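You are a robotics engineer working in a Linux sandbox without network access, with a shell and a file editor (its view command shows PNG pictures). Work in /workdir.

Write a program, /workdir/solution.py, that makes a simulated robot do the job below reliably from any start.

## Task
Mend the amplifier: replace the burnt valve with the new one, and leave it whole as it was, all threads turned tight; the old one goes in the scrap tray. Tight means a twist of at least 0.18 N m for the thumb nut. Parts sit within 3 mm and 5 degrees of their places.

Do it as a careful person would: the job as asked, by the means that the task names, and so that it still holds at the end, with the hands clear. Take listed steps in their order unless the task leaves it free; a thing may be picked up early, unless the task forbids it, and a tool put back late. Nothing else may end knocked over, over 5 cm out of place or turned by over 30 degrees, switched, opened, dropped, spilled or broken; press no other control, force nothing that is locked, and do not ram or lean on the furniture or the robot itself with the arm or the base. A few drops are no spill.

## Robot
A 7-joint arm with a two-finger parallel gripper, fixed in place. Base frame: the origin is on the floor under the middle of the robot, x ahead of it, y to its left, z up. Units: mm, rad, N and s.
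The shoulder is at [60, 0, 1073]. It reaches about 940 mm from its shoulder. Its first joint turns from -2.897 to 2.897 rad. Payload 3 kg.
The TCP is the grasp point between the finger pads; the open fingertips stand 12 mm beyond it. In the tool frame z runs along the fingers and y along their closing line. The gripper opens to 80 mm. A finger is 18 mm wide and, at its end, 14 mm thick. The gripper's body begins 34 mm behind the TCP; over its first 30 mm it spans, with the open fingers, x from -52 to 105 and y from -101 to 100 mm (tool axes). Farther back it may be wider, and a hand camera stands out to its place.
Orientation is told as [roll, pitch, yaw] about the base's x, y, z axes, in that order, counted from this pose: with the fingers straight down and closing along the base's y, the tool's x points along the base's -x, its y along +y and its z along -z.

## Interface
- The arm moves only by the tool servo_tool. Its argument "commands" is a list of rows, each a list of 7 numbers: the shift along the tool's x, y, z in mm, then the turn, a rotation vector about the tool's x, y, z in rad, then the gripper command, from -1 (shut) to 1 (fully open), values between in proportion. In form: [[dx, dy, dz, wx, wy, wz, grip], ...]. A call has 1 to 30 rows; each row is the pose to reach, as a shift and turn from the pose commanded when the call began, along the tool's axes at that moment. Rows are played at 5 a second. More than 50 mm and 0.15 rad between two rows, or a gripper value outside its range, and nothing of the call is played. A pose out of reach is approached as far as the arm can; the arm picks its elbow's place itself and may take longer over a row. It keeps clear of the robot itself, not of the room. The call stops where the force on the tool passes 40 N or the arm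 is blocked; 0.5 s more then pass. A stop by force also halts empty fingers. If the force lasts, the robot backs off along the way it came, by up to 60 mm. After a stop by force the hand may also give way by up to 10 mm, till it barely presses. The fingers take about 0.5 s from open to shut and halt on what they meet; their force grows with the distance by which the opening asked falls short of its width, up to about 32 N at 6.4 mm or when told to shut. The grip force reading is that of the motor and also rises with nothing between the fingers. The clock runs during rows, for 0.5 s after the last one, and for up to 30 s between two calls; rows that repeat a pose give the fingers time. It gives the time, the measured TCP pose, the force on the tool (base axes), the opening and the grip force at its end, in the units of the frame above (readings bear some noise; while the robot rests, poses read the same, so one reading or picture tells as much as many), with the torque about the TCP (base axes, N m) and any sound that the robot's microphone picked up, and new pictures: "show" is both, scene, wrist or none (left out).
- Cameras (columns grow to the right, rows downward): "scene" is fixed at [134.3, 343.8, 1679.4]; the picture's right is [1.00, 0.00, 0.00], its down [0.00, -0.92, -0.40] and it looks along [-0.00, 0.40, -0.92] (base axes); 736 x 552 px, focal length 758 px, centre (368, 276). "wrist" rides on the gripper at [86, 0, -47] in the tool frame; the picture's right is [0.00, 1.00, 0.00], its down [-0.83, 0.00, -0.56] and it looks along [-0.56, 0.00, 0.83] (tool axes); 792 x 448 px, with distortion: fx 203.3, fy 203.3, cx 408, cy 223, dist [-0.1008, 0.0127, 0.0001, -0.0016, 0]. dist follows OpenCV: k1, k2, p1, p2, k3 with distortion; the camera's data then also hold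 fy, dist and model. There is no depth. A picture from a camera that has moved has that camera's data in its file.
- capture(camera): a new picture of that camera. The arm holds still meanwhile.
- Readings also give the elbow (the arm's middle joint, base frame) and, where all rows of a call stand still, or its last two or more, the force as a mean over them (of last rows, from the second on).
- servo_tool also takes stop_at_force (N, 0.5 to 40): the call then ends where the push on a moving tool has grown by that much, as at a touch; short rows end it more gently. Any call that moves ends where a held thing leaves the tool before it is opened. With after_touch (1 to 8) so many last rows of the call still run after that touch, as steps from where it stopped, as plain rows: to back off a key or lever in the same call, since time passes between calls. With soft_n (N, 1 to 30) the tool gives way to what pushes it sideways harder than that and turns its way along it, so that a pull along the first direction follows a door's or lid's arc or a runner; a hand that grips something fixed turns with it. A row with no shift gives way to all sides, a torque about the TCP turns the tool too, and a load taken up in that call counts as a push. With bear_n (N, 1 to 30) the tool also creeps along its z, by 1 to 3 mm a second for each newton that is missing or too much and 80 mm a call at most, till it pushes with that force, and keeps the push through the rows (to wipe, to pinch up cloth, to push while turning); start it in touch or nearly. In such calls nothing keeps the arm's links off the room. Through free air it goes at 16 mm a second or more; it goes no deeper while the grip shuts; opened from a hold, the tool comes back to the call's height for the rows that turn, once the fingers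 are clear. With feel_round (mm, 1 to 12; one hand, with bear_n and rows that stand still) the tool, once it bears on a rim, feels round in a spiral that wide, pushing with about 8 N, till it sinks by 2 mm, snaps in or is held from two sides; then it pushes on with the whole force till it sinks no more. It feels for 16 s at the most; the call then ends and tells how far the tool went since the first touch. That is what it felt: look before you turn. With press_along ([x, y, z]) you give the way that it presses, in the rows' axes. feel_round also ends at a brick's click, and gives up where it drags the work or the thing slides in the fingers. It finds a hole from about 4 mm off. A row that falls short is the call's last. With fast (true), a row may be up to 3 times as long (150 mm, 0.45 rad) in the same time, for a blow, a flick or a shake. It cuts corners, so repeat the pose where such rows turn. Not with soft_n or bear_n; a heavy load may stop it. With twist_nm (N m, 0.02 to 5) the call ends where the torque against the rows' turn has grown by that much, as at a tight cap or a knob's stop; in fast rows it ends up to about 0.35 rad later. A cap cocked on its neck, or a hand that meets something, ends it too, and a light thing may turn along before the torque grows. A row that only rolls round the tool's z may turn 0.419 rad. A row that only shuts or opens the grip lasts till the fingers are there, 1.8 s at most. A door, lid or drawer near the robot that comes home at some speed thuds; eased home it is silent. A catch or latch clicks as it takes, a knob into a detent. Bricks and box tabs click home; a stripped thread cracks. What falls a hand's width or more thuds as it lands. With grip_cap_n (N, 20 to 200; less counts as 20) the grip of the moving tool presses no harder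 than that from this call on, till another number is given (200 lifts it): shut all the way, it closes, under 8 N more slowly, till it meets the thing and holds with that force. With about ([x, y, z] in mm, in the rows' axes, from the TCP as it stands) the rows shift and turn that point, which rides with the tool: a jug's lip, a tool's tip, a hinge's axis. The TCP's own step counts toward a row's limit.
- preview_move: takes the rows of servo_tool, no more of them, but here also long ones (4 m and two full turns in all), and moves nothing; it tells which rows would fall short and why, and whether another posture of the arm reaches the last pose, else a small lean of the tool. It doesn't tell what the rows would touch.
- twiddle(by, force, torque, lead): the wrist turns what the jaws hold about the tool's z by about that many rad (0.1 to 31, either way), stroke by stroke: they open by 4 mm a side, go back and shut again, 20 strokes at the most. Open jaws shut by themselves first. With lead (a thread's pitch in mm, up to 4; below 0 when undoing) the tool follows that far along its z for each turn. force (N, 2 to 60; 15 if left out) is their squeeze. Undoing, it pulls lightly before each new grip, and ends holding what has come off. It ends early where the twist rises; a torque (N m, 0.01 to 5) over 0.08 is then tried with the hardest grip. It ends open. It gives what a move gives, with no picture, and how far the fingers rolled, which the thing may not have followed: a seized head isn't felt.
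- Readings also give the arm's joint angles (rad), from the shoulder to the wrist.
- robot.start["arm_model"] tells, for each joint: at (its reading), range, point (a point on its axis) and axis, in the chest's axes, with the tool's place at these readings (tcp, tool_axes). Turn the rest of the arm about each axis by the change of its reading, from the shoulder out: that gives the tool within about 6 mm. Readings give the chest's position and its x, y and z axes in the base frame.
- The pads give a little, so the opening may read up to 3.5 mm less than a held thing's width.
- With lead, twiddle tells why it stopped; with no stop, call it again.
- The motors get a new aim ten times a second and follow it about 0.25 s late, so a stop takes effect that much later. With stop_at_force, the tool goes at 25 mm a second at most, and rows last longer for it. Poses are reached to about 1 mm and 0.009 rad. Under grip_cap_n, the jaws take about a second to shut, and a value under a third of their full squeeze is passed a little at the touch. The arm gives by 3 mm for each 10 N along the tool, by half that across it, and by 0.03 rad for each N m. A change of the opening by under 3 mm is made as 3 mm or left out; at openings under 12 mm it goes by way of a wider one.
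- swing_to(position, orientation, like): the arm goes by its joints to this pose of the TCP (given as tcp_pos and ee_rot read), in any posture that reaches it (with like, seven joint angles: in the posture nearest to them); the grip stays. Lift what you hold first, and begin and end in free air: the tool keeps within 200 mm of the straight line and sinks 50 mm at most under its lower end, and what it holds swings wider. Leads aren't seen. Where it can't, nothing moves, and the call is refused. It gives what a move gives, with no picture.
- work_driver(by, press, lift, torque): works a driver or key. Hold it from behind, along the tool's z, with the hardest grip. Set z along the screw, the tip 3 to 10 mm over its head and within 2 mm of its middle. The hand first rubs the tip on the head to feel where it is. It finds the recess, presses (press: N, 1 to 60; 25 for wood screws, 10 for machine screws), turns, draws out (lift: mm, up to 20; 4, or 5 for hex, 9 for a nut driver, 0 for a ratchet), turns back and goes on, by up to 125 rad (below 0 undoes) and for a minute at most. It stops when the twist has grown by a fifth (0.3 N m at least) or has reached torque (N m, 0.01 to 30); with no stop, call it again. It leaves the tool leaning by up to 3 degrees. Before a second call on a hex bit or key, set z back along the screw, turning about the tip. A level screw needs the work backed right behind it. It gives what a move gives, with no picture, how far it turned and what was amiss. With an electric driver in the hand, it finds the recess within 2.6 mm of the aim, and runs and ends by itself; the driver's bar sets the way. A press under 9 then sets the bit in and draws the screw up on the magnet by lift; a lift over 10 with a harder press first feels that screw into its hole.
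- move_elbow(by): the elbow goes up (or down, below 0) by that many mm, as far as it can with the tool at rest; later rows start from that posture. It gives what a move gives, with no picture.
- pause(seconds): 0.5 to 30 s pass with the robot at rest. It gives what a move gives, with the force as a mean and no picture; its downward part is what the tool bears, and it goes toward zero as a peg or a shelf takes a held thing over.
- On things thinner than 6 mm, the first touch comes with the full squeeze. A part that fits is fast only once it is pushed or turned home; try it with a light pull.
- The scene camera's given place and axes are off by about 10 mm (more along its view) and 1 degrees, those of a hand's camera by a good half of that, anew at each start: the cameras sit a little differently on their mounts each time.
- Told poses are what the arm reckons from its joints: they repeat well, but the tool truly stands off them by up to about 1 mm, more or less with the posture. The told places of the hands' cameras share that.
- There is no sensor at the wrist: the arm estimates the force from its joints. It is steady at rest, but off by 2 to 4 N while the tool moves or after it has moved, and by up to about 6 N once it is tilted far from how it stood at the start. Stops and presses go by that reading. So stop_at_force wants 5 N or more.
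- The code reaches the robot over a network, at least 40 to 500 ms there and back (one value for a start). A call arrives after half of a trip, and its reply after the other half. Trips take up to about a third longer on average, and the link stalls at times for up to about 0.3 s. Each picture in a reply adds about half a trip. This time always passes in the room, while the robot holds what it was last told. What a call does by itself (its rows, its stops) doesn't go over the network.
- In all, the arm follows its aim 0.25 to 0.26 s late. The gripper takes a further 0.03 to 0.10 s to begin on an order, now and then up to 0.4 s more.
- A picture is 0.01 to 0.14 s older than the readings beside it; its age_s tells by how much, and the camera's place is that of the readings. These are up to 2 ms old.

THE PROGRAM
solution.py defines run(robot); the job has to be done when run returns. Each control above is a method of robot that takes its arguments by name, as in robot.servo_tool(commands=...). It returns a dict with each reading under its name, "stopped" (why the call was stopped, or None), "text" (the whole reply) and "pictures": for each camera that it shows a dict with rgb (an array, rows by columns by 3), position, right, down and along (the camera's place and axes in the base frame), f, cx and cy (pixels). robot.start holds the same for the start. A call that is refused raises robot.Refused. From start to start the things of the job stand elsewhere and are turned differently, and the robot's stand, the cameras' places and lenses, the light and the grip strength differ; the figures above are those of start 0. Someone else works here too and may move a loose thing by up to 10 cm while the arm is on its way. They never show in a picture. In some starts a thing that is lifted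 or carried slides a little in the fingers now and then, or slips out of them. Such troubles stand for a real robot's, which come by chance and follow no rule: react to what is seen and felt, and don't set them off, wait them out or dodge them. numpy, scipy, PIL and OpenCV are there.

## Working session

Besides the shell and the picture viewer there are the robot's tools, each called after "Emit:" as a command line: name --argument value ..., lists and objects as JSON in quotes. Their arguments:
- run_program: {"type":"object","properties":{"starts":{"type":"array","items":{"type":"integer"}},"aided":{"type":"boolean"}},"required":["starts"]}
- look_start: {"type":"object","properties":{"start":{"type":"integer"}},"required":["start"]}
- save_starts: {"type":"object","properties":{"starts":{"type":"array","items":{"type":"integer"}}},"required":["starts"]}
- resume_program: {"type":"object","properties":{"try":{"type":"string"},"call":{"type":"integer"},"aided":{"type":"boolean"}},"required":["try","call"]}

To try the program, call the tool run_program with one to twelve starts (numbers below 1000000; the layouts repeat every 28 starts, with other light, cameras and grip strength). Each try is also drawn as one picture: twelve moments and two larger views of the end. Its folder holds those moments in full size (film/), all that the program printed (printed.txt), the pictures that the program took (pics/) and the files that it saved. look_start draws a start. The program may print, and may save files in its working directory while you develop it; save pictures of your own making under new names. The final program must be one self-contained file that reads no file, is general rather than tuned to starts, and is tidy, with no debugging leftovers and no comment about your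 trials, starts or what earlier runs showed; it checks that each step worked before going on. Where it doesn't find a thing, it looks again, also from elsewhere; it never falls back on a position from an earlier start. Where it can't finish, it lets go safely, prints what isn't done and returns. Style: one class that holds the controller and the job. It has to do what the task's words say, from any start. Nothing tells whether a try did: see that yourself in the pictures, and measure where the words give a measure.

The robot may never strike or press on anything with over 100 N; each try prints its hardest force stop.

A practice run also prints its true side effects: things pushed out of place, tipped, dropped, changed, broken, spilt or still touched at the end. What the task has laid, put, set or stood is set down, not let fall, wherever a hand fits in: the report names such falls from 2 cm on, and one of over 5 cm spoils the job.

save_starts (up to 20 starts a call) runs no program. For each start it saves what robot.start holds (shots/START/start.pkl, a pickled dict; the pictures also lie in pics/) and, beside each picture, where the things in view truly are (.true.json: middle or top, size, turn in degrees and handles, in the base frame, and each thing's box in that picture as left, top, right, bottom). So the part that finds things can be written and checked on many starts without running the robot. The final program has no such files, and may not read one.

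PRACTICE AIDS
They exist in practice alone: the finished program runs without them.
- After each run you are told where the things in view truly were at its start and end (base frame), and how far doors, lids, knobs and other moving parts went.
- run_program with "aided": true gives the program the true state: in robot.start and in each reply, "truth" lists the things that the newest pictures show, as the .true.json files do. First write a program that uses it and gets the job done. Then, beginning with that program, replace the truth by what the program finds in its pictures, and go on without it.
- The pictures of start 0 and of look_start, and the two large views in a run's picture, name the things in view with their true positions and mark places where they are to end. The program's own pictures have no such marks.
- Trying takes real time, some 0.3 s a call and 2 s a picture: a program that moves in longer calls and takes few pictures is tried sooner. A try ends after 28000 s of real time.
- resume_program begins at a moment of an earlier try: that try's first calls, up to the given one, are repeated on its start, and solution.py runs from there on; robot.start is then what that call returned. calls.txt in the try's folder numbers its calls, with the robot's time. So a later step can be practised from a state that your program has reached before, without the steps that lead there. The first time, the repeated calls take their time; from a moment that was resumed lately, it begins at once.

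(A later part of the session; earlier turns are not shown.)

```bash
cd /workdir; sed -n 481,820p dev/p3.py
```

```text
    def note(self, name, pose):
        if pose is not None:
            self.where[name] = pose
            self.lost.discard(name)

    def note_things(self, views):
        """Brings the places of the loose things up to date, as far as the views show them."""
        for name in PARTS:
            if name != self.held and name not in self.mounted and not (name == 'burnt valve' and self.scrapped):
                self.note(name, self.spot(name, views))

    def survey(self):
        self.note_things(self.look_round(BENCH_VIEWS))

    def guesses(self, name):
        """Yields where a thing may be: where it was, then where it shows in views from more and more sides."""
        yield self.where.get(name)
        views = []
        for spots in [BENCH_VIEWS] + [[spot] for spot in SPARE_VIEWS]:
            views = views[-1:] + self.look_round(spots)
            yield self.spot(name, views)

    def locate(self, name):
        """Finds a loose thing and measures its pose from near by. Returns the views that show it."""
        for pose in self.guesses(name):
            for _ in range(3):
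                if pose is None:
                    break
                place = middle(name, pose)
                views = self.look_at(name, place)
                pose = self.spot(name, views, [(c - 150, c + 150) for c in place[:2]])
                self.note(name, pose)
                if pose is not None and norm(middle(name, pose) - place) < 30:
                    return views
        raise RuntimeError(f'the {name} was not found')

    def spot_on_seat(self, name):
        """The pose of a thing that sits on its seat, perhaps high and askew, or None if it doesn't show there."""
        part, random, fits = PARTS[name], np.random.default_rng(0), []
        views = self.look_round([OVERVIEW] + CALIBRATION_VIEWS[:3])
        for pose in [SEATS[name]] * 6:
            for size in (1, .5, .25):
                steps = random.normal(0, np.multiply(size, (4, 4, 10, .12, .12, .07)), (3000, 6))
                pivot = part.blocks[-1].pose
                trials = pose @ pivot @ np.array([motion(step) for step in steps]) @ inv(pivot)
                pose = search_outlines(views, pose, trials, part.faces, placed(inv(pose), self.screens(name)))
            fits.append(self.refine(name, pose, views, perched=True))
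        pose, share = max(fits, key=lambda fit: fit[1])
        aside = norm((middle(name, pose) - middle(name, SEATS[name]))[:2])
        return pose if share > .5 and aside < part.blocks[-1].half[0] / 2 else None

    def search(self):
        """Finds a lost thing. One that slipped over its seat may have stayed there."""
        name = min(self.lost)
        if name != 'nut':
            self.mounted.discard(name)
        if name in SEATS and name in self.where and norm((self.where[name] - SEATS[name])[:2, 3]) < 25:
            self.note(name, self.spot_on_seat(name))
            if name not in self.lost:
                return self.mounted.add(name)
        self.locate(name)

    def confirm(self, name, views=()):
        """Checks in a new picture that a thing is still where it was, and measures it again."""
        view = self.look()
        pose, share = self.refine(name, self.where[name], [view], (8, 4, 2))
        if share < .35 or norm((pose - self.where[name])[:2, 3]) > 7:
            self.lost.add(name)
            raise RuntimeError(f'the {name} is no longer where it was')
        self.where[name], _ = self.refine(name, self.where[name], [*views, view])

    # ---- Taking and laying down

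    def check_grip(self):
        if self.held and not self.gripping:
            name, self.held = self.held, None
            self.where[name] = shift(z=-self.load[2, 3]) @ self.load
            self.lost.add(name)
            raise RuntimeError(f'the {name} slipped out of the fingers')

    def note_held(self, name, in_hand):
        self.held, self.in_hand = name, in_hand
        self.mounted.discard(name)
        self.fitted.discard(name)
        del self.where[name]

    def shut_on(self, name, opening=None):
        self.jaws(opening or PARTS[name].grip)
        if not self.gripping or self.reply['grip_width'] > self.opening + 11:
            self.lost.add(name)
            raise RuntimeError(f'the fingers missed the {name}')
        self.note_held(name, between_pads(inv(self.tool) @ self.where[name]))

    def let_go(self, opening):
        self.where[self.held], self.held = self.load, None
        self.jaws(opening)

    def measure_load(self):
        """Measures how the part sits between the fingers: as it did before, or slid and turned."""
        def fit(guess, reaches):
            x, share = fit_outlines([view], lambda x, v: v.eye @ self.tool @ motion(x) @ guess, faces,
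                                    [3, 1, 3, .01, .05, .02], reaches, core)
            pose = between_pads(motion(x) @ guess)
            length = sum(outline(view, view.eye @ self.tool @ pose, solid, core)[3].sum() for solid, _ in faces)
            return pose, (share - .5) * length

        view, faces, core = self.look(of_load=True), HELD_FACES[self.held], PARTS[self.held].core
        steps, fits = jiggles(self.tool @ turn(x=math.pi / 2), 1.5), []
        for slide in SLIDES[self.held]:
            guess = self.tool @ slide @ self.in_hand
            fits.append(fit(inv(self.tool) @ search_outlines([view], guess, steps @ guess, faces, core), (4, 3, 2)))
        slid, better = max(fits, key=lambda found: found[1])
        pose, evidence = fit(self.in_hand, (10, 6, 3, 2, 2))
        self.in_hand = slid if better > evidence + 3 else pose

    def descend_on(self, name, hold, opening, views=()):
        """Brings the open fingers round a thing, after a last look from just above it."""
        self.jaws(opening)
        self.travel(shift(z=45) @ self.where[name] @ hold)
        self.confirm(name, views)
        goal = self.where[name] @ hold
        self.arrive(shift(z=32) @ goal, .5)
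        if self.feel(goal, step=3) and self.tool[2, 3] > goal[2, 3] + 4:
            raise RuntimeError(f'something is in the way of the fingers at the {name}')
        self.arrive(shift(z=max(0, self.tool[2, 3] - goal[2, 3])) @ goal, .6)

    def lay_down(self, goal, opening, slack=26):
        """From above a tool pose, lowers the held part till it rests, lets go and rises.
        A part that has slid in the fingers touches early, by the slack at most."""
        name = self.held
        if not (self.feel(shift(z=12) @ goal, step=4) or self.feel(shift(z=-12) @ goal, 7)):
            raise RuntimeError(f'nothing bears the {name}')
        early = self.tool[2, 3] - goal[2, 3]
        if early > slack:
            raise RuntimeError(f'something is in the way of the {name}')
        self.let_go(opening)
        self.where[name] = shift(z=-early) @ self.where[name]
        self.rise(self.tool[2, 3] + 45)

    def work_room(self):
        """Points in the space that the hand and the arm need at the socket and at the tray."""
        return np.vstack([self.side.points, carry(self.where['tray'], TRAY_ROOM)])

    def park(self):
        """Sets the nut or the cage on a free part of the bench, as nearly upright as the hand can tilt it.
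        A nut that is held by its faces needs room for the hand at right angles, too."""
        part = PARTS[self.held]
        tilt = np.clip(upright_tilt(self.in_hand), *TILT_RANGE)
        body = carry(overhead(0, 0, 0, 0, tilt) @ self.in_hand, skin(part.blocks, 10))
        offset = (*-body.mean(0)[:2], -body[:, 2].min())
        holds = [overhead(*offset, 0, t) for t in (tilt, *(TILT_RANGE if tilt in TILT_RANGE else [0]))]
        if self.reply['grip_width'] < part.grip:
            holds += [overhead(*offset, yaw, TILT_RANGE[1]) for yaw in (-math.pi / 2, math.pi / 2)]
        points = np.vstack([body + offset] + [carry(hold, hand_points(part.loose)[::3]) for hold in holds])
        blocks, needed, options = self.obstacles(), self.work_room(), []
        wanted = carry(self.where['new valve'], VALVE_ROOM)
        for x, y, yaw in itertools.product(*(range(*span, 20) for span in FREE_BENCH), np.arange(4) * math.pi / 2):
            spot = shift(x, y) @ turn(z=yaw)
            there = placed(spot @ holds[0] @ self.in_hand, part.blocks)
            edge = leeway(corners(there[0]), FREE_BENCH)
            if edge < 0 or clearance(corners(there[0]), blocks) < 12:
                continue
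            gap = min(clearance(carry(spot, points), blocks), clearance(needed, there))
            if gap > 8:
                score = 2 * min(gap, 20) + 2 * min(clearance(wanted, there), 15) + min(edge, 45)
                score -= math.dist((x, y), part.berth) / 20 + norm(rotvec(spot @ holds[0] @ inv(self.tool)))
                options.append((score, [spot @ hold for hold in holds], spot @ holds[0]))
        goal = self.choose(options)
        if goal is None:
            raise RuntimeError(f'there is no room for the {self.held}')
        self.travel(shift(z=45) @ goal, within=.8)
        self.lay_down(goal, part.loose, 12 if part is NUT else 26)

    def peck(self, goals, clear, depth):
        """Lowers the held part toward one tool pose after another, till it comes within a depth of one.
        Returns that pose, or None."""
        for goal in goals:
            self.arrive(shift(z=clear) @ goal, .35)
            self.feel(goal, 7)
            if self.tool[2, 3] < goal[2, 3] + depth:
                return goal
            self.rise(goal[2, 3] + clear + 3)
        return None

    # ---- The nut

    def over_stud(self, height):
        """The tool's pose over the stud, with the wrist in the middle of its range."""
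        return overhead(0, 0, height, self.outward(0, 0) + .3)

    def twiddle(self, **options):
        """Turns the nut stroke by stroke. Returns why that stopped, and how far the fingers rolled."""
        self.reply = self.robot.twiddle(**options)
        self.opening = NUT.grip if self.reply['grip_width'] < 30 else NUT.loose
        return self.reply['stopped'] or '', abs(self.reply['fingers rolled'])

    def unwind(self, goal):
        """Rolls the open hand round the nut to a pose, the way round that the wrist has room for."""
        self.move(self.tool @ turn(z=(self.limits[6].mean() - self.reply['joint angles'][6]) / 2))
        self.arrive(goal, .6)

    def nut_lifts(self):
        """Whether a light pull raises the nut. If so, the fingers keep it."""
        start = self.tool
        self.jaws(NUT.grip)
        if self.gripping and not self.feel(shift(z=8) @ start, 7, 1) and self.reply['force'][2] > -5:
            return True
        self.jaws(NUT.loose)
        self.arrive(start, .6)
        return False

    def feel_height(self):
        """Sets the frame's height by a touch of the open fingertips on the cage."""
        if not self.feel(shift(z=-12) @ self.tool, 7, .8):
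            raise RuntimeError('the fingertips do not meet the cage')
        self.correct(z=self.tool[2, 3] - CAGE_TOP - FINGERTIP)
        self.arrive(self.over_stud(CAGE_TOP + NUT_HOLD), .6)

    def unscrew_nut(self):
        self.descend_on('nut', inv(self.where['nut']) @ self.over_stud(CAGE_TOP + NUT_HOLD), NUT.loose + 4)
        if not self.touches:
            self.feel_height()
        risen = 0
        for _ in range(8):
            stop, rolled = self.twiddle(by=-10.5, force=20, lead=-THREAD_PITCH, **({'torque': .6} if risen < 1 else {}))
            if 'come off' in stop:
                break
            self.touches += 1
            self.correct(*self.tool[:2, 3] / self.touches)
            risen = min(THREAD_LENGTH, risen + rolled * THREAD_PITCH / math.tau)
            self.unwind(self.over_stud(CAGE_TOP + NUT_HOLD + risen))
            if (stop or risen == THREAD_LENGTH) and self.nut_lifts():
                break
        else:
            raise RuntimeError('the nut does not come off')
        self.note_held('nut', FINGERS_DOWN @ shift(z=-NUT_HOLD))
        self.rise(CAGE_TOP + 50)
        self.park()

    def nut_hold(self):
        """The hold on the loose nut from which the hand can set it most nearly upright, or None if there is no room.
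        A hold across its faces comes last: it only serves to move the nut elsewhere."""
        nut, blocks, points, options = self.where['nut'], self.obstacles('nut'), hand_points(NUT.loose), []
        foot = shift(*middle('nut', nut)[:2], carry(nut, np.vstack([KNURL, COLLAR]))[:, 2].min())
        for (hold, cost), yaw in itertools.product(NUT_HOLDS, np.radians(range(0, 360, 15))):
            goal = foot @ turn(z=yaw + math.atan2(nut[1, 2], nut[0, 2])) @ hold
            skew, needed = abs(goal[:3, 1] @ nut[:3, 2]), upright_tilt(inv(goal) @ nut)
            effort = 90 * (skew + abs(needed - np.clip(needed, *TILT_RANGE))) + 30 * (abs(needed) > .1)
            cost += effort if skew < MOST_SKEW else 400 - 50 * skew
            gap = clearance(carry(goal, points), blocks)
            if gap > 1:
                options.append((min(gap, 20) - cost - norm(rotvec(inv(self.tool) @ goal)), [goal], inv(nut) @ goal))
        return self.choose(options)

    def take_nut(self):
        views, hold = self.locate('nut'), self.nut_hold()
        if hold is None:
            raise RuntimeError('the fingers have no room round the nut')
        self.descend_on('nut', hold, NUT.loose, views)
        self.jaws(NUT.grip)
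        crosswise = abs(hold[2, 1]) > MOST_SKEW or not self.gripping
        if crosswise:
            self.where['nut'] = self.tool @ FINGERS_DOWN @ shift(z=-NUT_HOLD)
        self.shut_on('nut', NUT.grip if self.gripping else 12)
        self.rise(self.tool[2, 3] + 30)
        if crosswise:
            self.park()

    def start_nut(self):
        """Lowers the held nut over the stud onto the start of its thread."""
        self.travel(self.over_stud(CAGE_TOP + 45))
        self.measure_load()
        if abs(upright_tilt(self.in_hand)) > .15:
            raise RuntimeError('the nut sits askew in the fingers')
        x, _, z = self.in_hand[:3, 3]
        rings = [(r * math.cos(a), r * math.sin(a)) for r in (1.3, 2.6) for a in np.arange(0, math.tau, 1.4 / r)]
        goals = [self.over_stud(CAGE_TOP) @ shift(dx - x, dy, -z) for dx, dy in [(0, 0)] + rings]
        if self.peck(goals, 17, THREAD_LENGTH + 3) is None:
            raise RuntimeError('the nut does not go over the stud')
        self.where['nut'], self.held = SEATS['nut'], None
        self.mounted.add('nut')

    def stroke(self):
        """Turns the wrist clockwise in small steps. Returns the twist that it meets, smoothed."""
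        twists = []
        for _ in range(20):
            self.nudge(yaw=-.04)
            twists.append(self.reply['moment'][2])
        return np.convolve(twists[4:], np.ones(4) / 4, 'valid')

    def tighten_nut(self):
        """Turns the nut with the full grip. Returns whether it bore well over the twist that counts as tight."""
        start = self.over_stud(CAGE_TOP + NUT_HOLD) @ turn(z=-.4)
        self.jaws(NUT.loose)
        self.unwind(start)
        idle = self.stroke().mean()
        for _ in range(3):
            self.arrive(start, .5)
            self.jaws(0)
            twist = self.stroke().max() - idle
            self.jaws(NUT.loose)
            if twist > TIGHT + .08:
                return True
        return False

    def fit_nut(self):
        self.start_nut()
        turned = 0.
        for _ in range(10):
            stop, rolled = self.twiddle(by=12.5, force=15, lead=THREAD_PITCH, torque=.22)
            turned += rolled
            if stop and self.tighten_nut():
                if turned < .6 * THREAD_ANGLE:
                    raise RuntimeError('the nut jams before it is down')
                self.fitted.add('nut')
                return self.rise(CRUISE)
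            if turned > 2 * THREAD_ANGLE:
                break
            self.unwind(self.over_stud(CAGE_TOP + NUT_HOLD + 1))
        raise RuntimeError('the nut does not come tight')

    # ---- The cage

    def take_cage(self):
        mounted = 'cage' in self.mounted
        views = () if mounted else self.locate('cage')
        blocks, options = self.obstacles('cage'), []
        for yaw in (math.pi, 0):
            hold = overhead(0, 0, CAGE_HOLD, yaw)
            goal = self.where['cage'] @ hold
            gap = clearance(carry(goal, hand_points(CAGE.loose)), blocks)
            if gap > 0:
                cost = -yaw if mounted else norm(rotvec(inv(self.tool) @ goal))
                options.append((min(gap, 10) - cost, [goal, SEATS['cage'] @ hold], hold))
        hold = self.choose(options)
        if hold is None:
            raise RuntimeError('the fingers have no room round the cage')
        self.descend_on('cage', hold, CAGE.loose, views)
        self.shut_on('cage')
```

```bash
cd /workdir; sed -n 821,1116p dev/p3.py
```

```text
        self.measure_load()
        x, y, z = self.load[:3, 3]
        self.home.setdefault('cage', shift(x, y / 2, z))
        self.move(self.tool @ shift(z=-20), 5)
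        self.move(self.tool @ shift(z=-115 if mounted else -10))
        self.check_grip()

    def settle_cage(self, goal):
        """Wiggles the cage under a light push till it drops between its tabs. Returns whether it is down."""
        for size in (.8, 1.4, 2., 2.8):
            if self.tool[2, 3] > goal[2, 3] + 1.5:
                self.move(shift(z=self.tool[2, 3] - goal[2, 3]) @ goal)
                self.play([(0, size * math.sin(k * math.tau / 6), 0, 0, 0, size * .012 * math.sin(k * math.tau / 30))
                           for k in range(1, 31)], bear_n=5)
        return self.tool[2, 3] <= goal[2, 3] + 1.5

    def fit_cage(self):
        self.measure_load()
        self.travel(shift(z=135) @ self.home['cage'] @ inv(self.in_hand))
        self.measure_load()
        goal = self.home['cage'] @ inv(self.in_hand)
        self.arrive(shift(z=115) @ goal, .5)
        if self.feel(shift(z=20) @ goal, step=4):
            raise RuntimeError('the cage does not go over the valves')
        goal = self.peck([shift(dx, 0, -4) @ goal for dx in (0, 1.5, -1.5, 3, -3)], 22, 11)
        if goal is None or not self.settle_cage(shift(z=4) @ goal):
            raise RuntimeError('the cage does not sit down')
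        self.let_go(CAGE.loose)
        self.mounted.add('cage')
        self.fitted.add('cage')
        self.rise(CAGE_TOP + 50)

    def cage_in_way(self):
        """Whether the cage stands where the hand or the arm has yet to work on the valves."""
        return 'new valve' not in self.fitted and clearance(self.work_room(), self.blocks_of('cage')) < 2

    # ---- The valves

    def pull_valve(self):
        name, = self.mounted
        self.survey()
        if self.cage_in_way():
            return
        self.jaws(34)
        self.travel(self.side.seat @ VALVE_HOLD @ shift(z=-55), self.side.joints)
        view = self.look()
        self.where[name], share = self.refine(name, self.side.seat, [view], (5, 3, 2))
        if share < .3 or name == 'burnt valve' and brownness(view, self.where[name]) < 1.15:
            self.lost.add(name)
            raise RuntimeError(f'the {name} does not show in its socket')
        goal = self.where[name] @ VALVE_HOLD
        self.arrive(goal @ shift(z=-30), .5)
        self.feel(goal, step=3)
        self.arrive(goal, .5)
        self.shut_on(name)
        self.measure_load()
        seat = self.home.setdefault('valve', shift(*(self.load - self.side.seat)[:3, 3]) @ self.side.seat)
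        self.move(shift(z=25) @ self.tool, 2)
        self.rise(self.tool[2, 3] + 80)
        if self.load[2, 3] < seat[2, 3] + 20:
            raise RuntimeError(f'the {name} does not come out')

    def in_tray(self):
        x, y, z = middle('burnt valve', inv(self.where['tray']) @ self.where['burnt valve'])
        return abs(x) < 60 and abs(y) < 45 and z < 27

    def scrap_valve(self):
        """Lays the held valve in the tray."""
        if 'tray' in self.lost:
            self.locate('tray')
        self.measure_load()
        blocks, walls, options = self.obstacles(), self.blocks_of('tray')[1:], []
        hand, valve = hand_points(42), skin(VALVE.blocks, 8)
        yaws = np.radians([0, 25, 155, 180, 205, 335])
        for x, y, yaw, dip in itertools.product((-15, -5, 5, 15), (-12, 0, 12), yaws, (0, .07)):
            pose = self.where['tray'] @ lying(x, y, 4, yaw) @ shift(z=11) @ turn(y=-dip) @ shift(z=-11)
            goal = pose @ inv(self.in_hand)
            gap = min(clearance(carry(shift(z=2) @ goal, hand), blocks) + 3, clearance(carry(pose, valve), walls))
            if gap - 10 * dip > 2:
                options.append((gap - 10 * dip, [goal], goal))
        goal = self.choose(options)
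        if goal is None:
            return self.lay_valve()
        self.travel(shift(z=45) @ goal, within=.8)
        self.confirm('tray')
        self.lay_down(goal, 42, 12)
        self.confirm('tray')
        self.scrapped = self.in_tray()

    def valve_hold(self, name, holds, least):
        """The best of (hold, cost) pairs for a lying valve that scores at least so much, and its opening; or None."""
        blocks, options = self.obstacles(name), []
        for opening in (36, 44):
            points = hand_points(opening)
            for hold, cost in holds:
                goal = self.where[name] @ hold
                gap = min(clearance(carry(goal, points), blocks), opening / 2 - 14)
                if gap > least and carry(goal, points)[:, 2].min() > -1:
                    options.append((gap - cost, [goal], (hold, opening)))
        return self.choose(options)

    def take_valve(self):
        """Takes a lying valve near its dome, with the camera on the dome's side, as the socket needs it.
        Where there is no room for that, it makes room."""
        name = 'new valve' if self.scrapped else 'burnt valve'
        views = self.locate(name)
        self.note_things(views)
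        self.scrapped = self.scrapped or self.in_tray()
        if name == 'burnt valve' and self.scrapped or self.cage_in_way():
            return None
        first = STANDING_HOLDS if self.where[name][2, 2] > .9 else READY_HOLDS
        for holds, least, finish in ((first, 2.5, self.lift_valve),
                                     (LIFTING_HOLDS, 1.5, self.lay_valve if self.scrapped else self.lift_valve),
                                     (CROWN_HOLDS, 1, self.slide_valve)):
            choice = self.valve_hold(name, holds, least)
            if choice:
                self.descend_on(name, *choice, views)
                self.shut_on(name)
                return finish()
            if holds is LIFTING_HOLDS and clearance(carry(self.where[name], VALVE_ROOM), self.blocks_of('cage')) < 5:
                return self.take_cage()
        raise RuntimeError(f'the fingers have no room round the {name}')

    def lift_valve(self):
        self.rise(self.tool[2, 3] + 30)
        self.measure_load()

    def lay_valve(self):
        """Lays the held valve on a free part of the bench. If it has swung in the fingers, its foot touches first,
        and the hand comes down in an arc round the foot, so that the bench levels it."""
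        blocks, valve, options = self.obstacles(), skin(VALVE.blocks, 10), []
        across, _, along = self.in_hand[:3, 2]
        swing = max(0, math.atan2(-along, abs(across)) - .45)
        level = inv(turn(y=-math.copysign(swing, across)) @ self.in_hand)
        arc = [shift(*(turn(y=-angle) @ level - level)[:3, 3]) @ level for angle in (1.1, .8, .5, .2) if swing]
        holds = arc[:1] + [level, VALVE_HOLD]
        hands = np.vstack([carry(hold, hand_points(44)[::3]) for hold in holds])
        for x, y, yaw in itertools.product(*(range(*span, 15) for span in FREE_BENCH), np.radians(range(0, 360, 45))):
            pose = lying(x, y, 0, yaw)
            edge = leeway(carry(pose, valve), FREE_BENCH)
            if edge > 10 and clearance(carry(pose, valve), blocks) > 22:
                gap = min(clearance(carry(pose, hands), blocks), 12)
                cost = norm((pose - self.load)[:3, 3]) / 30 + norm(rotvec(inv(self.load) @ pose)) - min(edge, 50) / 5
                if gap > 4:
                    options.append((gap - cost, [pose @ hold for hold in holds], pose))
        pose = self.choose(options)
        if pose is None:
            raise RuntimeError(f'there is no room for the {self.held}')
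        self.rise(self.tool[2, 3] + 20)
        self.travel(shift(z=45) @ pose @ holds[0], within=.8)
        for hold in arc:
            self.feel(pose @ hold, 15, 3)
        self.in_hand = inv(level)
        self.lay_down(pose @ level, 44)

    def slide_valve(self):
        """Slides the held valve over the bench or the deck to where the fingers can get round it."""
        blocks, area, options = self.obstacles(), DECK_AREA if self.load[2, 3] > DECK else FREE_BENCH, []
        valve = carry(self.load, skin(VALVE.blocks, 6))
        points = np.vstack([valve, carry(self.tool, hand_points(28))])
        least, edge = min(clearance(points, blocks) - .5, 2), min(leeway(valve, area) - 1, 10)
        hands = [carry(self.load @ valve_grip(at, flip=flip), hand_points(44)) for at in (40, 65) for flip in (0, 1)]
        for angle in np.radians(range(0, 360, 15)):
            for length in (3, *range(10, 130, 10)):
                way = np.array([math.cos(angle), math.sin(angle), 0]) * length
                if clearance(points + way, blocks) < least or leeway(valve + way, area) < edge:
                    break
                gap, goal = max(clearance(hand + way, blocks) for hand in hands), shift(*way) @ self.tool
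                options.append((min(gap, 9) - length / 30, [goal], goal))
        goal = self.choose(options)
        if goal is not None:
            self.feel(goal, 20, 3)
        self.let_go(36)
        self.rise(self.tool[2, 3] + 45)

    def valve_suits_socket(self):
        """Whether the valve is so held that the hand has room at the socket."""
        goal = self.home['valve'] @ inv(self.in_hand)
        return goal[2, 0] > .9 and clearance(carry(goal, hand_points(28)), self.obstacles()) > -2

    def push_valve(self):
        """Pushes down in small steps till the valve snaps home. Returns whether it did."""
        lowest = self.tool[2, 3] - 12
        for _ in range(25):
            if self.snapped or self.reply['force'][2] > 30 or self.tool[2, 3] < lowest:
                break
            self.nudge(z=-1.2)
        return self.snapped

    def fit_valve(self):
        """Plugs the held valve in. If the grip can't drive it home, the fingertips press on its dome."""
        seat, self.snapped = self.home['valve'], False
        self.travel(shift(z=75) @ seat @ inv(self.in_hand), self.side.joints)
        self.measure_load()
        if not self.valve_suits_socket():
            raise RuntimeError('the valve has shifted too far in the fingers')
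        offsets = [(0, 0), (2, 0), (-2, 0), (0, 2), (0, -2), (4, 0), (-4, 0), (2, 2), (2, -2), (-2, 2), (-2, -2)]
        if self.peck([seat @ shift(dx, dy) @ inv(self.in_hand) for dx, dy in offsets], 17, 8) is None:
            raise RuntimeError('the valve does not go into the socket')
        if not self.push_valve() and self.reply['force'][2] < 6:
            raise RuntimeError('the valve does not meet the socket')
        self.let_go(34)
        self.mounted.add('new valve')
        self.where['new valve'] = seat
        self.move(self.tool @ shift(z=-55), 10)
        if not self.snapped:
            dome = overhead(*seat[:2, 3], seat[2, 3] + 103, self.outward(*seat[:2, 3]))
            self.jaws(0)
            self.travel(shift(z=35) @ dome, within=.5)
            self.feel(dome, 7)
            self.push_valve()
            self.rise(dome[2, 3] + 35)
        if not self.snapped:
            raise RuntimeError('the valve does not snap home')
        self.fitted.add('new valve')

    # ---- The job

    def put_down(self):
        return self.lay_valve() if 'valve' in self.held else self.park()

    def next_step(self):
        """The step that the state of things calls for; None once the job is done."""
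        if self.side is None:
            return self.find_amplifier
        nut_astray = 'nut' in self.where and 'nut' not in self.mounted and self.where['nut'][2, 3] > DECK - 10
        if self.held == 'burnt valve':
            return self.scrap_valve
        if self.held == 'new valve':
            return self.fit_valve if self.valve_suits_socket() else self.put_down
        if self.held == 'cage':
            return self.fit_cage if 'new valve' in self.fitted and not nut_astray else self.put_down
        if self.held == 'nut':
            square = abs(upright_tilt(self.in_hand)) < .1 and self.opening == NUT.grip
            return self.fit_nut if square and 'cage' in self.fitted else self.put_down
        if self.lost:
            return self.search
        to_take_off = self.mounted - self.fitted
        if 'nut' in to_take_off:
            return self.unscrew_nut
        if nut_astray:
            return self.take_cage if 'cage' in self.mounted and self.nut_hold() is None else self.take_nut
        if 'cage' in to_take_off or self.cage_in_way():
            return self.take_cage
        if to_take_off:
            return self.pull_valve
        steps = {'new valve': self.take_valve, 'cage': self.take_cage, 'nut': self.take_nut}
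        return next((step for name, step in steps.items() if name not in self.fitted), None)

    def get_clear(self):
        if not self.held and self.reply['grip_width'] > 15:
            self.jaws(min(80, max(self.opening, self.reply['grip_width'] + 8)))
        if self.side:
            self.move(self.raised(self.tool, min(self.tool[2, 3] + 110, CRUISE)), 10)
        self.check_grip()

    def recover(self):
        """Gets the hand clear and looks round again. A part that gave trouble is put down, to be taken afresh."""
        self.get_clear()
        if not self.side or 'nut' in self.mounted and not self.touches:
            return self.find_amplifier()
        if self.held:
            self.measure_load()
            if self.held != 'burnt valve' and not self.attempt(self.put_down):
                self.get_clear()
        self.survey()

    def attempt(self, step):
        """Takes a step. Returns whether it worked."""
        try:
            step()
            return True
        except (RuntimeError, ValueError, self.robot.Refused) as trouble:
            print(f'Trouble: {trouble}.')
            return False

    def mend(self):
        troubles = 0
        for _ in range(70):
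            step = self.next_step()
            if step is None:
                return
            if not self.attempt(step):
                troubles += 1
                if troubles > 12:
                    break
                self.attempt(self.recover)
        if self.held:
            self.attempt(self.put_down)
        self.attempt(self.get_clear)
        undone = [f'the {name} is not fitted' for name in ('new valve', 'cage', 'nut') if name not in self.fitted]
        print('Not done:', ', '.join(['the burnt valve is not in the tray'] * (not self.scrapped) + undone))


def run(robot):
    Mender(robot).mend()
```

```bash
cd /workdir; cat dev/p1.py; cat dev/wrap.py; cat dev/resume2.py; cat /tmp/go.py
```

```text
"""Replaces the amplifier's burnt valve.

Units are mm, rad and N. Poses are 4 x 4 matrices. Once the amplifier is found, all work is done in
its frame: the origin is on the bench under the stud, x to the right, y to the back and z up.
"""
import itertools
import math
from types import SimpleNamespace

import cv2
import numpy as np
from numpy.linalg import inv, norm
from scipy.ndimage import uniform_filter1d
from scipy.spatial.transform import Rotation

DARK, YELLOW, RED, WOOD, BEIGE = (-1 / 3, -1 / 3, -1 / 3), (.5, .5, -1), (1, -.5, -.5), (1, 0, -1), (.5, .5, -.7)


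def shift(x=0., y=0., z=0.):
    pose = np.eye(4)
    pose[:3, 3] = x, y, z
    return pose


def turn(x=0., y=0., z=0.):
    pose = np.eye(4)
    pose[:3, :3] = cv2.Rodrigues(np.array([x, y, z], float))[0]
    return pose


def motion(six):
    return shift(*six[:3]) @ turn(*six[3:6])


def rotvec(pose):
    return Rotation.from_matrix(pose[:3, :3]).as_rotvec()


def carry(pose, points):
    return np.asarray(points, float) @ pose[:3, :3].T + pose[:3, 3]


def block(x, y, z, pose=np.eye(4)):
    """A box with the given extents along the axes of a pose."""
    low, high = np.sort(np.array([x, y, z], float)).T
    return SimpleNamespace(pose=pose @ shift(*(low + high) / 2), half=(high - low) / 2)


def placed(pose, blocks):
    return [SimpleNamespace(pose=pose @ b.pose, half=b.half) for b in blocks]


def corners(box):
    return carry(box.pose, box.half * list(itertools.product((-1, 1), repeat=3)))


def lathe(*profile):
    """The vertices of a round solid, from (radius, height) pairs."""
    angle = np.linspace(0, 2 * math.pi, 48, endpoint=False)
    return np.vstack([np.c_[r * np.cos(angle), r * np.sin(angle), np.full(48, z)] for r, z in profile])


def hidden(points, blocks, margin):
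    """Which points, given in a camera's frame, lie behind one of the boxes."""
    covered = np.zeros(len(points), bool)
    for box in blocks:
        back = inv(box.pose)
        eye = back[:3, 3]
        ray = carry(back, points) - eye + 1e-9
        near, far = (-box.half - margin - eye) / ray, (box.half + margin - eye) / ray
        enter, leave = np.minimum(near, far).max(1), np.maximum(near, far).min(1)
        covered |= (enter < leave) & (leave > 0) & (enter < 1 - 4 * (margin + 1) / norm(ray, axis=1))
    return covered


def project(view, points):
    """The pixels of points given in the camera's frame."""
    k1, k2, p1, p2, k3 = view.dist
    x, y = (points[:, :2] / np.maximum(points[:, 2:], 1)).T
    r = x * x + y * y
    gain = 1 + r * (k1 + r * (k2 + r * k3))
    bent = np.c_[x * gain + 2 * p1 * x * y + p2 * (r + 2 * x * x), y * gain + p1 * (r + 2 * y * y) + 2 * p2 * x * y]
    return bent * view.focal + view.centre


def in_frame(view, pixels):
    return ((pixels > 2) & (pixels < np.array(view.rgb.shape[1::-1]) - 3)).all(-1)


def colours(view, pixels):
    """The colours at an array (rows, columns, 2) of pixel positions."""
    return cv2.remap(view.rgb, pixels.astype(np.float32), None, cv2.INTER_LINEAR, borderMode=cv2.BORDER_REPLICATE)


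def outline(view, pose, solid, blockers):
    """Points along the silhouette of a convex solid, their pixels, outward normals and whether they are in sight."""
    seen = carry(pose, solid)
    flat = seen[:, :2] / np.maximum(seen[:, 2:], 1) * view.focal
    ring = cv2.convexHull(flat.astype(np.float32), returnPoints=False).ravel()
    ring = np.r_[ring, ring[0]]
    run = np.r_[0, np.cumsum(norm(np.diff(project(view, seen[ring]).clip(-500, 1500), axis=0), axis=1))]
    stations = np.linspace(0, run[-1], int(np.clip(run[-1] / 2, 12, 300)), endpoint=False)
    points, ahead = (np.stack([np.interp(stations + step, run, axis) for axis in solid[ring].T], 1) for step in (0, .3))
    seen = carry(pose, points)
    pixels = project(view, seen)
    tangent = project(view, carry(pose, ahead)) - pixels
    free = in_frame(view, pixels) & (seen[:, 2] > 5) & ~hidden(seen, view.hand, 3)
    free &= ~hidden(seen, placed(pose, blockers), 1)
    return points, pixels, tangent[:, ::-1] * [1, -1] / (norm(tangent, axis=1, keepdims=True) + 1e-9), free


def find_edges(view, pixels, normals, tint, reach):
    """How far along each normal the nearest strong edge lies, and its contrast.

    The tint weighs red, green and blue so that the inside scores higher than the outside;
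    without one, any change of colour counts.
    """
    steps = np.arange(-reach - 1.5, reach + 1.6, .5)
    profile = colours(view, pixels[:, None] + normals[:, None] * steps[:, None])
    profile = uniform_filter1d(profile, 3, axis=0, mode='wrap')
    drop = profile[:, :-4] + profile[:, 1:-3] - profile[:, 3:-1] - profile[:, 4:]
    response = norm(drop, axis=2) / 3.5 if tint is None else drop @ np.array(tint) / 2
    level = uniform_filter1d(profile.max(2), 5, axis=1)[:, 2:-2] + 20 if tint == DARK else 1
    steps = steps[2:-2]
    peak = (response[:, 1:-1] >= response[:, :-2]) & (response[:, 1:-1] >= response[:, 2:])
    score = peak * np.sqrt((response / level)[:, 1:-1].clip(0)) * np.exp(-.5 * (steps[1:-1] / reach) ** 2)
    rows, best = np.arange(len(pixels)), score.argmax(1) + 1
    before, top, after = (response[rows, best + k] for k in (-1, 0, 1))
    offset = steps[best] + .25 * np.clip((after - before) / (2 * top - before - after + 1e-6), -1, 1)
    return offset, top * (score.max(1) > 0)


def fit_outlines(views, pose_in, faces, spread, reaches, blockers=()):
    """Adjusts parameters till a model's outlines lie on the edges in the views.

    pose_in(x, view) is the model's pose in the view's camera frame, faces are (solid, tint) pairs,
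    spread is how far each parameter is expected from 0 and reaches are the search ranges in pixels.
    Returns the parameters and the share of the visible outline that lies on an edge.
    """
    spread = np.array(spread, float)
    x = np.zeros(len(spread))
    for reach in reaches:
        marks = []
        for view in views:
            pose = pose_in(x, view)
            for solid, tint in faces:
                points, pixels, normals, free = outline(view, pose, solid, blockers)
                offset, contrast = find_edges(view, pixels, normals, tint, reach)
                goal = (pixels * normals).sum(1) + offset
                marks.append((view, points[free], normals[free], goal[free], ((contrast[free] - 3) / 12).clip(0, 1)))
        weight = np.concatenate([mark[4] for mark in marks])
        if weight.sum() < 8:
            return x, 0.

        def misses(trial):
            poses = {id(view): pose_in(trial, view) for view in views}
            return np.concatenate([(project(view, carry(poses[id(view)], points)) * normals).sum(1) - goal
                                   for view, points, normals, goal, _ in marks])

        for _ in range(4):
            miss = misses(x)
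            slope = np.stack([(misses(x + step) - miss) * 100 for step in np.diag(spread) / 100], 1)
            trust = weight / (1 + (miss / (reach / 4)) ** 2)
            x = x - spread * np.linalg.solve((slope.T * trust) @ slope + np.eye(len(x)),
                                             slope.T @ (trust * miss) + x / spread)
    return x, float(np.mean((abs(miss) < 1) & (weight > .2)))


def search_outlines(views, pose, trials, faces, blockers=()):
    """Of many trial poses near a model's pose, the one whose outlines run best along edges in the views."""
    support = np.zeros(len(trials))
    for view, (solid, tint) in itertools.product(views, faces):
        points, _, normals, free = outline(view, view.eye @ pose, solid, blockers)
        if free.sum() > 3:
            some = np.flatnonzero(free)[::math.ceil(free.sum() / 40)]
            seen = (view.eye @ trials @ np.c_[points[some], np.ones(len(some))].T)[:, :3].transpose(0, 2, 1)
            pixels = project(view, seen.reshape(-1, 3)).reshape(len(trials), -1, 2)
            across = normals[some] * max(1.3, 1.2 * view.focal[0] / norm(seen.mean((0, 1))))
            drop = np.log((colours(view, pixels - across) + 15) / (colours(view, pixels + across) + 15))
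            support += np.tanh((norm(drop, axis=2) / 1.7 if tint is None else drop @ np.array(tint)) / .3).mean(1)
    return trials[support.argmax()]


def jiggles(pivot, step=2., turn_step=.05):
    """A grid of small motions in the x-y plane of a pose, turning about its origin."""
    shifts = np.array([shift(x * step, y * step) for x in range(-5, 6) for y in range(-5, 6)])
    turns = np.array([turn(z=k * turn_step) for k in range(-7, 8)])
    return pivot @ (shifts[:, None] @ turns).reshape(-1, 4, 4) @ inv(pivot)


def ground_plan(view, height, area, cell):
    """The picture laid on a level plane, the plane's points, and which of them the camera sees."""
    x, y = np.meshgrid(np.arange(*area[0], cell), np.arange(*area[1], cell))
    points = np.stack([x, y, np.full(x.shape, height)], -1)
    seen = carry(view.eye, points.reshape(-1, 3))
    pixels = project(view, seen)
    valid = in_frame(view, pixels) & (seen[:, 2] > 5) & ~hidden(seen, view.hand, 3)
    return colours(view, pixels.reshape(*x.shape, 2)), points, valid.reshape(x.shape)


def shade(rgb, tint):
    """One value per pixel: the darkness, or how strongly the tint's colour shows."""
    if tint == DARK:
        return -np.log(2 * rgb.max(-1) - rgb.min(-1) + 20)
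    if tint == RED:
        return (rgb[..., 0] - 1.9 * rgb[..., 1]).clip(0) / (rgb.max(-1) + 25)
    return (np.minimum(rgb[..., 0], 1.3 * rgb[..., 1]) - 1.15 * rgb[..., 2]).clip(0) / (rgb.max(-1) + 25)


def slopes(image):
    return np.nan_to_num(np.stack(np.gradient(image), -1))


def match_plan(image, valid, patches, yaws, cell, noise):
    """Scores a pattern of (x range, y range, value) patches at every cell of a plan, by its values and
    by the direction of its edges. Returns the best score and its yaw for each cell."""
    def correlate(a, b):
        return cv2.filter2D(a.astype(np.float32), -1, b.astype(np.float32), borderType=cv2.BORDER_CONSTANT)

    size = int(max(math.hypot(max(map(abs, x)), max(map(abs, y))) for x, y, _ in patches) / cell) + 1
    grid = np.mgrid[-size:size + 1, -size:size + 1] * cell
    edges = slopes(np.where(valid, image, np.nan))
    edges /= norm(edges, axis=2, keepdims=True) + noise / 3
    image = (image - np.median(image[valid])).clip(-noise) * valid
    scores = []
    for yaw in yaws:
        u, v = grid[1] * math.cos(yaw) + grid[0] * math.sin(yaw), grid[0] * math.cos(yaw) - grid[1] * math.sin(yaw)
        pattern = np.full(u.shape, np.nan)
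        for (x0, x1), (y0, y1), value in patches:
            pattern[(u >= x0) & (u <= x1) & (v >= y0) & (v <= y1)] = value
        share, rim = np.isfinite(pattern) / np.isfinite(pattern).sum(), slopes(pattern)
        rim /= norm(rim, axis=2, keepdims=True) + .05
        pattern = np.nan_to_num((pattern - np.nanmean(pattern)) / np.nanstd(pattern))
        variance = correlate(image ** 2, share) - correlate(image, share) ** 2
        values = correlate(image, share * pattern) / np.sqrt(variance.clip(0) + noise ** 2)
        directions = sum(correlate(edges[..., k], rim[..., k]) for k in (0, 1)) / norm(rim, axis=2).sum()
        scores.append(np.sqrt(values.clip(0) * directions.clip(0)) * valid)
    return np.max(scores, 0), np.asarray(yaws)[np.argmax(scores, 0)]


def peaks(score, count, least):
    """The cells of the highest separate maxima."""
    rows, columns = np.nonzero((score >= cv2.dilate(score, np.ones((15, 15), np.uint8))) & (score > least))
    return [(rows[k], columns[k]) for k in np.argsort(-score[rows, columns])[:count]]


def likeness(view, pose, solids, tint):
    """How well a model, painted as (convex solid, value) pairs in their order, matches a tint round it in a view."""
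    hulls = [cv2.convexHull(project(view, carry(view.eye @ pose, solid)).astype(np.float32)) for solid, _ in solids]
    corner = np.vstack(hulls).min(0)[0].round() - 6
    columns, rows = (np.vstack(hulls).max(0)[0] - corner + 6).astype(int).clip(max=200)
    painted = np.zeros((rows, columns), np.uint8)
    for hull, (_, value) in zip(hulls, solids):
        cv2.fillConvexPoly(painted, ((hull - corner) * 16).astype(np.int32), 255 * value, cv2.LINE_AA, 4)
    seen = shade(colours(view, np.stack(np.meshgrid(range(columns), range(rows)), -1) + corner), tint)
    seen = seen.clip(max=np.median(seen[painted > 200]) * .8)
    return np.mean((seen - seen.mean()) * (painted - painted.mean())) / (seen.std() * painted.std() + 1e-6)


# ======== practice-only logging ========
import pickle as _pk, traceback as _tb, time as _time
_Base = Mender
import builtins as _bi
def print(*a):
    _bi.print(*a); t = ' '.join(map(str, a))
    if any(k in t for k in ('Trouble', 'FAILED', 'thud', 'Not done')) and 'SUMMARY' not in t: _ST.notes.append(f'{_ST.calls}:' + t.strip()[-110:])
_fit = fit_outlines
_ST = SimpleNamespace(n=0, calls=0, tag='', truth={}, fits=[], save=True, touched=set(), snaps={}, notes=[], holding=lambda: None)
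def _draw(view, pose, faces, blockers):
    ps = []
    for s, t in faces:
        P, px, n, f = outline(view, pose, s, blockers); ps.append(px[f])
    a = np.vstack(ps + [project(view, pose[None, :3, 3]).clip(5, 440)]); x0, y0 = np.maximum(a.min(0) - 25, 0).astype(int); x1, y1 = (a.max(0) + 25).astype(int)
    im = (255 * (view.rgb[y0:y1, x0:x1, ::-1] / 255) ** .7).astype(np.uint8); sc = 320 / max(im.shape[:2])
    im = cv2.resize(im, None, fx=sc, fy=sc, interpolation=cv2.INTER_CUBIC)
    for p in a: cv2.circle(im, tuple(np.round((p - [x0, y0] + .5) * sc - .5).astype(int).tolist()), 1, (0, 255, 0), -1)
    out = np.zeros((322, 322, 3), np.uint8); out[:im.shape[0], :im.shape[1]] = im; return out
def fit_outlines(views, pose_in, faces, spread, reaches, blockers=()):
    x, share = _fit(views, pose_in, faces, spread, reaches, blockers)
    _ST.last = (views[-1], pose_in(x, views[-1]), faces, blockers, share) if views else None
    return x, share
class _Rob:
    def __init__(s, robot): s.r = robot; s.start = robot.start; s.Refused = robot.Refused; s.seen(robot.start)
    def seen(s, r):
        s.q = r.get('joint angles') or s.q
        for t in r.get('truth') or []:
            o = _ST.truth.get(t['name']); c = lambda t: np.array(t.get('centre', t.get('top')))
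            if o and t['name'] != 'machine head' and norm(c(o) - c(t)) > 2.5 and t['name'] not in _ST.touched: print('   MOVED', t['name'], o['call'], c(o), '->', _ST.calls, c(t), t.get('yaw'), t.get('tilt'))
            if t['name'] != _ST.holding(): _ST.touched.discard(t['name'])
            _ST.truth[t['name']] = dict(t, call=_ST.calls)
        if _ST.holding(): _ST.touched.add(_ST.holding())
    def __getattr__(s, name):
        def f(**kw):
            try: r = getattr(s.r, name)(**kw)
            except s.Refused as e: _ST.calls += 1; print('   refused', name, e, 'from', s.q, 'to', kw.get('like') and _f(kw['like'], 2), kw.get('position') and _f(kw['position'])); raise
            _ST.calls += 1; s.seen(r)
            extra = [l for l in r.get('text', '').split('\n') if 'heard' in l]
            st = r.get('stopped')
            if extra or (st and 'as much as was asked' not in st): print('   !', _ST.calls, name, st, extra, r.get('tcp_pos'), r.get('grip_width'))
            return r
        return f
_TN = {'nut': ('thumb nut', 8), 'cage': ('valve cage', 46), 'tray': ('scrap', 4), 'holder': ('valve holder', 9), 'new valve': ('new valve', 45.5), 'burnt valve': ('burnt valve', 45.5)}
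def _f(a, n=1): return str(np.round(np.array(a, float), n).tolist()).replace(' ', '')
class Mender(_Base):
    def __init__(s, robot):
        super().__init__(_Rob(robot)); _ST.holding = lambda: s.held and _TN[s.held][0]; s.tiles = []; s.pics = []
    def note_held(s, name, p):
        super().note_held(name, p); _ST.touched.add(_TN[name][0])
    def err(s, name, pose):
        t = _ST.truth.get(_TN[name][0])
        if not t or t['call'] < _ST.calls - 1: return ''
        return f"err {_f(carry(pose, [0, 0, _TN[name][1]]) - carry(inv(s.frame), t.get('centre', t.get('top'))))} tilt {t.get('tilt')} vs {math.degrees(math.acos(min(1, pose[2, 2]))):.1f}"
    def tile(s, tag):
        if _ST.last:
            im = _draw(*_ST.last[:4]); cv2.putText(im, f'{_ST.calls} {tag} {_ST.last[4]:.2f}', (3, 14), 0, .45, (0, 0, 255), 1); s.tiles.append(im)
    def look(s, *a, **k):
        v = super().look(*a, **k)
        s.pics.append(dict(call=_ST.calls, stack=[f.name for f in _tb.extract_stack()[-14:-1] if f.name != 'w'], view={**vars(v), 'rgb': v.rgb.astype(np.uint8)}, tool=s.tool, frame=s.frame, mount=s.mount, held=s.held, in_hand=s.in_hand, where=dict(s.where), width=s.reply['grip_width'], truth={k: t for k, t in _ST.truth.items() if t['call'] == _ST.calls}))
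        return v
    def finish(s):
        _pk.dump(s.pics, open('pics.pkl', 'wb')); _pk.dump(_ST.snaps, open('snaps.pkl', 'wb'))
        if s.tiles:
            t = s.tiles + [np.zeros_like(s.tiles[0])] * (-len(s.tiles) % 6); cv2.imwrite('fits.png', np.vstack([np.hstack(t[i:i + 6]) for i in range(0, len(t), 6)]))
def _wrap(name, after=None):
    base = getattr(_Base, name, None)
    if base is None: return
    def w(s, *a, **k):
        if after is None: print(f"{_ST.calls} t{s.reply['time']:.0f} > {name} {[x for x in a if isinstance(x, str)]}")
        if after is None: _ST.snaps[_ST.calls] = _pk.dumps({k: v for k, v in vars(s).items() if k not in ('robot', 'tiles', 'pics', 'reply')})
        before = s.in_hand
        if name in ('twiddle', 'nut_lifts'): _ST.touched.add('thumb nut')
        try: r = base(s, *a, **k)
        except RuntimeError:
            if name == 'confirm': s.tile('FAILED ' + a[0])
            raise
        if after: print('  ', _ST.calls, name, after(s, a, r, before))
        return r
    setattr(Mender, name, w)
for _n in 'find_amplifier plan_side unscrew_nut park take_cage locate search pull_valve scrap_valve take_valve shift_valve slide_valve lay_valve fit_valve take_nut fit_cage survey fit_nut tighten_nut recover'.split(): _wrap(_n)
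def _ml(s, a, r, before):
    s.tile(s.held); d = s.in_hand @ inv(before)
    return f"{s.held} share {_ST.last[4]:.2f} moved {_f(d[:3, 3])} {_f(np.degrees(rotvec(d)))} w {s.reply['grip_width']} {s.err(s.held, s.load)}"
_wrap('measure_load', _ml)
def _do(s, a, r, b):
    s.tile('descend ' + a[0]); return f"{a[0]} share {_ST.last[4]:.2f} {s.err(a[0], s.where[a[0]])}"
_wrap('confirm', _do)
_wrap('spot', lambda s, a, r, b: f"{a[0]} {None if r is None else _f(r[:3, 3]) + ' ' + s.err(a[0], r)}")
_wrap('feel', lambda s, a, r, b: f"{r} at {_f(s.tool[:3, 3])} goal {_f(a[0][:3, 3])} F {s.reply['force']}")
_wrap('twiddle', lambda s, a, r, b: f"{_f(s.tool[:3, 3])} {r} w {s.reply['grip_width']}")
_wrap('stroke', lambda s, a, r, b: f"mean {r.mean():.3f} max {r.max():.3f}")
_wrap('calibrate', lambda s, a, r, b: f"{r} share {_ST.last and _ST.last[4]:.2f} {s.err('cage', shift(z=DECK)) if 'valve cage' in _ST.truth else ''} mount {_f(s.mount[:3, 3])}")
_wrap('correct', lambda s, a, r, b: f"bias {_f(inv(s.frame)[:3, :3] @ s.bias[:3, 3])}")
_wrap('nut_lifts', lambda s, a, r, b: f"{r} {s.reply['force']}")
_wrap('settle_cage', lambda s, a, r, b: f"{r} {_f(s.tool[:3, 3])} goal {_f(a[0][:3, 3])}")
_wrap('push_valve', lambda s, a, r, b: f"{r} {_f(s.tool[:3, 3])} F {s.reply['force']}")
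_wrap('let_go', lambda s, a, r, b: f"tool {_f(s.tool[:3, 3])}")
def run(robot):
    m = Mender(robot); t0 = _time.process_time()
    try: m.mend()
    except Exception: print('FAILED', _tb.format_exc())
    print('END calls', _ST.calls, 'time', m.reply['time'], 'cpu', round(_time.process_time() - t0), 'side', m.side and round(math.degrees(rotvec(m.side.seat)[2]) - 180), m.side and _f(m.side.joints, 2))
    m.finish(); print('\nSUMMARY', _ST.notes, 'fitted', sorted(m.fitted), m.scrapped)
"usage: resume2.py file RUN:CALL ... -> solution.py that restores the snapshot whose time fits and runs go(m)"
import sys,pickle,glob,base64,subprocess,re
snaps={}
for a in sys.argv[2:]:
    run,n=a.split(':'); n=int(n); d=glob.glob(f'runs/{run}*')[0]; S=pickle.load(open(d+'/snaps.pkl','rb'))
    t=float(re.search(rf'^{n} t(\d+) >',open(d+'/printed.txt').read(),re.M).group(1)); snaps[t]=(n,base64.b64encode(S[n])); print(a,t)
extra=f'''
import base64 as _b
_SNAPS={snaps!r}
{open(sys.argv[1]).read()}
def run(robot):
    n,snap=_SNAPS[min(_SNAPS,key=lambda t:abs(t-robot.start['time']))]; print('RESUME',n,robot.start['time'])
    st=_pk.loads(_b.b64decode(snap)); t0=_time.process_time()
    class R:
        start=dict(robot.start,arm_model=st['arm'],**{{'chest position':st['chest'][:3,3],'chest axes':st['chest'][:3,:3].T}}); Refused=robot.Refused
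        def __getattr__(s,n): return getattr(robot,n)
    m=Mender(R()); vars(m).update(st); _ST.calls=n
    try: go(m)
    except Exception: print('FAILED', _tb.format_exc())
    print('END calls', _ST.calls, 'time', m.reply['time']); m.finish(); print('SUMMARY', _ST.notes, m.scrapped)
'''
open('/tmp/extra.py','w').write(extra); subprocess.run(['dev/build.sh','/tmp/extra.py'])
def go(m):
    if m.attempt(m.take_cage):
        print('force', m.reply['grasp_force'], m.reply['grip_width'])
        m.attempt(m.fit_cage)
    print(m.reply['grip_width'])
    m.get_clear(); m.look('scene')
```

```bash
cd /workdir; ls runs | tail -4; d=$(ls -d runs/079*); ls $d $d/pics | head -40; tail -15 $d/printed.txt; grep -h "MOVED valve cage" runs/0[5-7]*/printed.txt | head -20; grep -h "stroke" -B0 runs/078_start108/printed.txt | head -3
```

```text
078_start117
078_start118
078_start119
079_start113
runs/079_start113:
calls.txt
film
film.png
fits.png
pics
pics.pkl
printed.txt
snaps.pkl
solution.py

runs/079_start113/pics:
230_wrist.json
230_wrist.png
232_wrist.json
232_wrist.png
236_wrist.json
236_wrist.png
242_wrist.json
242_wrist.png
245_wrist.json
245_wrist.png
249_scene.json
249_scene.png
RESUME 199 587.2
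199 t587 > take_cage []
199 t587 > locate ['cage']
   206 spot cage [-85.4,-135.3,-0.5] err [-0.2,0.0,-0.4] tilt 0 vs 0.0
   210 confirm cage share 0.98 err [-0.4,-0.5,0.2] tilt 0 vs 0.0
   214 feel False at [-85.7,-136.3,77.0] goal [-85.6,-135.8,77.1] F [-1.5, 0.3, -1.5]
   216 measure_load cage share 0.95 moved [0.4,0.0,-0.6] [0.0,-0.4,0.0] w 53.9 err [0.6,-0.2,0.8] tilt 0 vs 0.5
force 19.2 53.9
218 t612 > fit_cage []
   219 measure_load cage share 0.94 moved [0.4,0.0,0.1] [0.0,-0.1,0.0] w 53.9 err [0.6,0.5,1.0] tilt 0 vs 0.4
   ! 220 servo_tool stopped in row 4: the held thing left the tool; the commanded pose is now the measured one [] [17.2, 576.0, 945.9] 51.2
Trouble: the cage slipped out of the fingers.
51.2
END calls 223 time 617.8
SUMMARY ['220:Trouble: the cage slipped out of the fingers.'] True
   MOVED valve cage 0 [244. 611. 978.] -> 73 [232. 609. 979.] -45.0 0
   MOVED valve cage 0 [244. 611. 978.] -> 73 [215. 606. 979.] -45.0 0
   MOVED valve cage 74 [-31. 400. 497.] -> 75 [-109.  475.   46.] -154.0 180
   MOVED valve cage 0 [244. 611. 978.] -> 73 [185. 601. 978.] -45.0 0
   MOVED valve cage 0 [244. 612. 958.] -> 72 [ 90. 578. 935.] -45.0 0
   271 stroke mean 0.092 max 0.133
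   294 stroke mean 0.344 max 0.470
```

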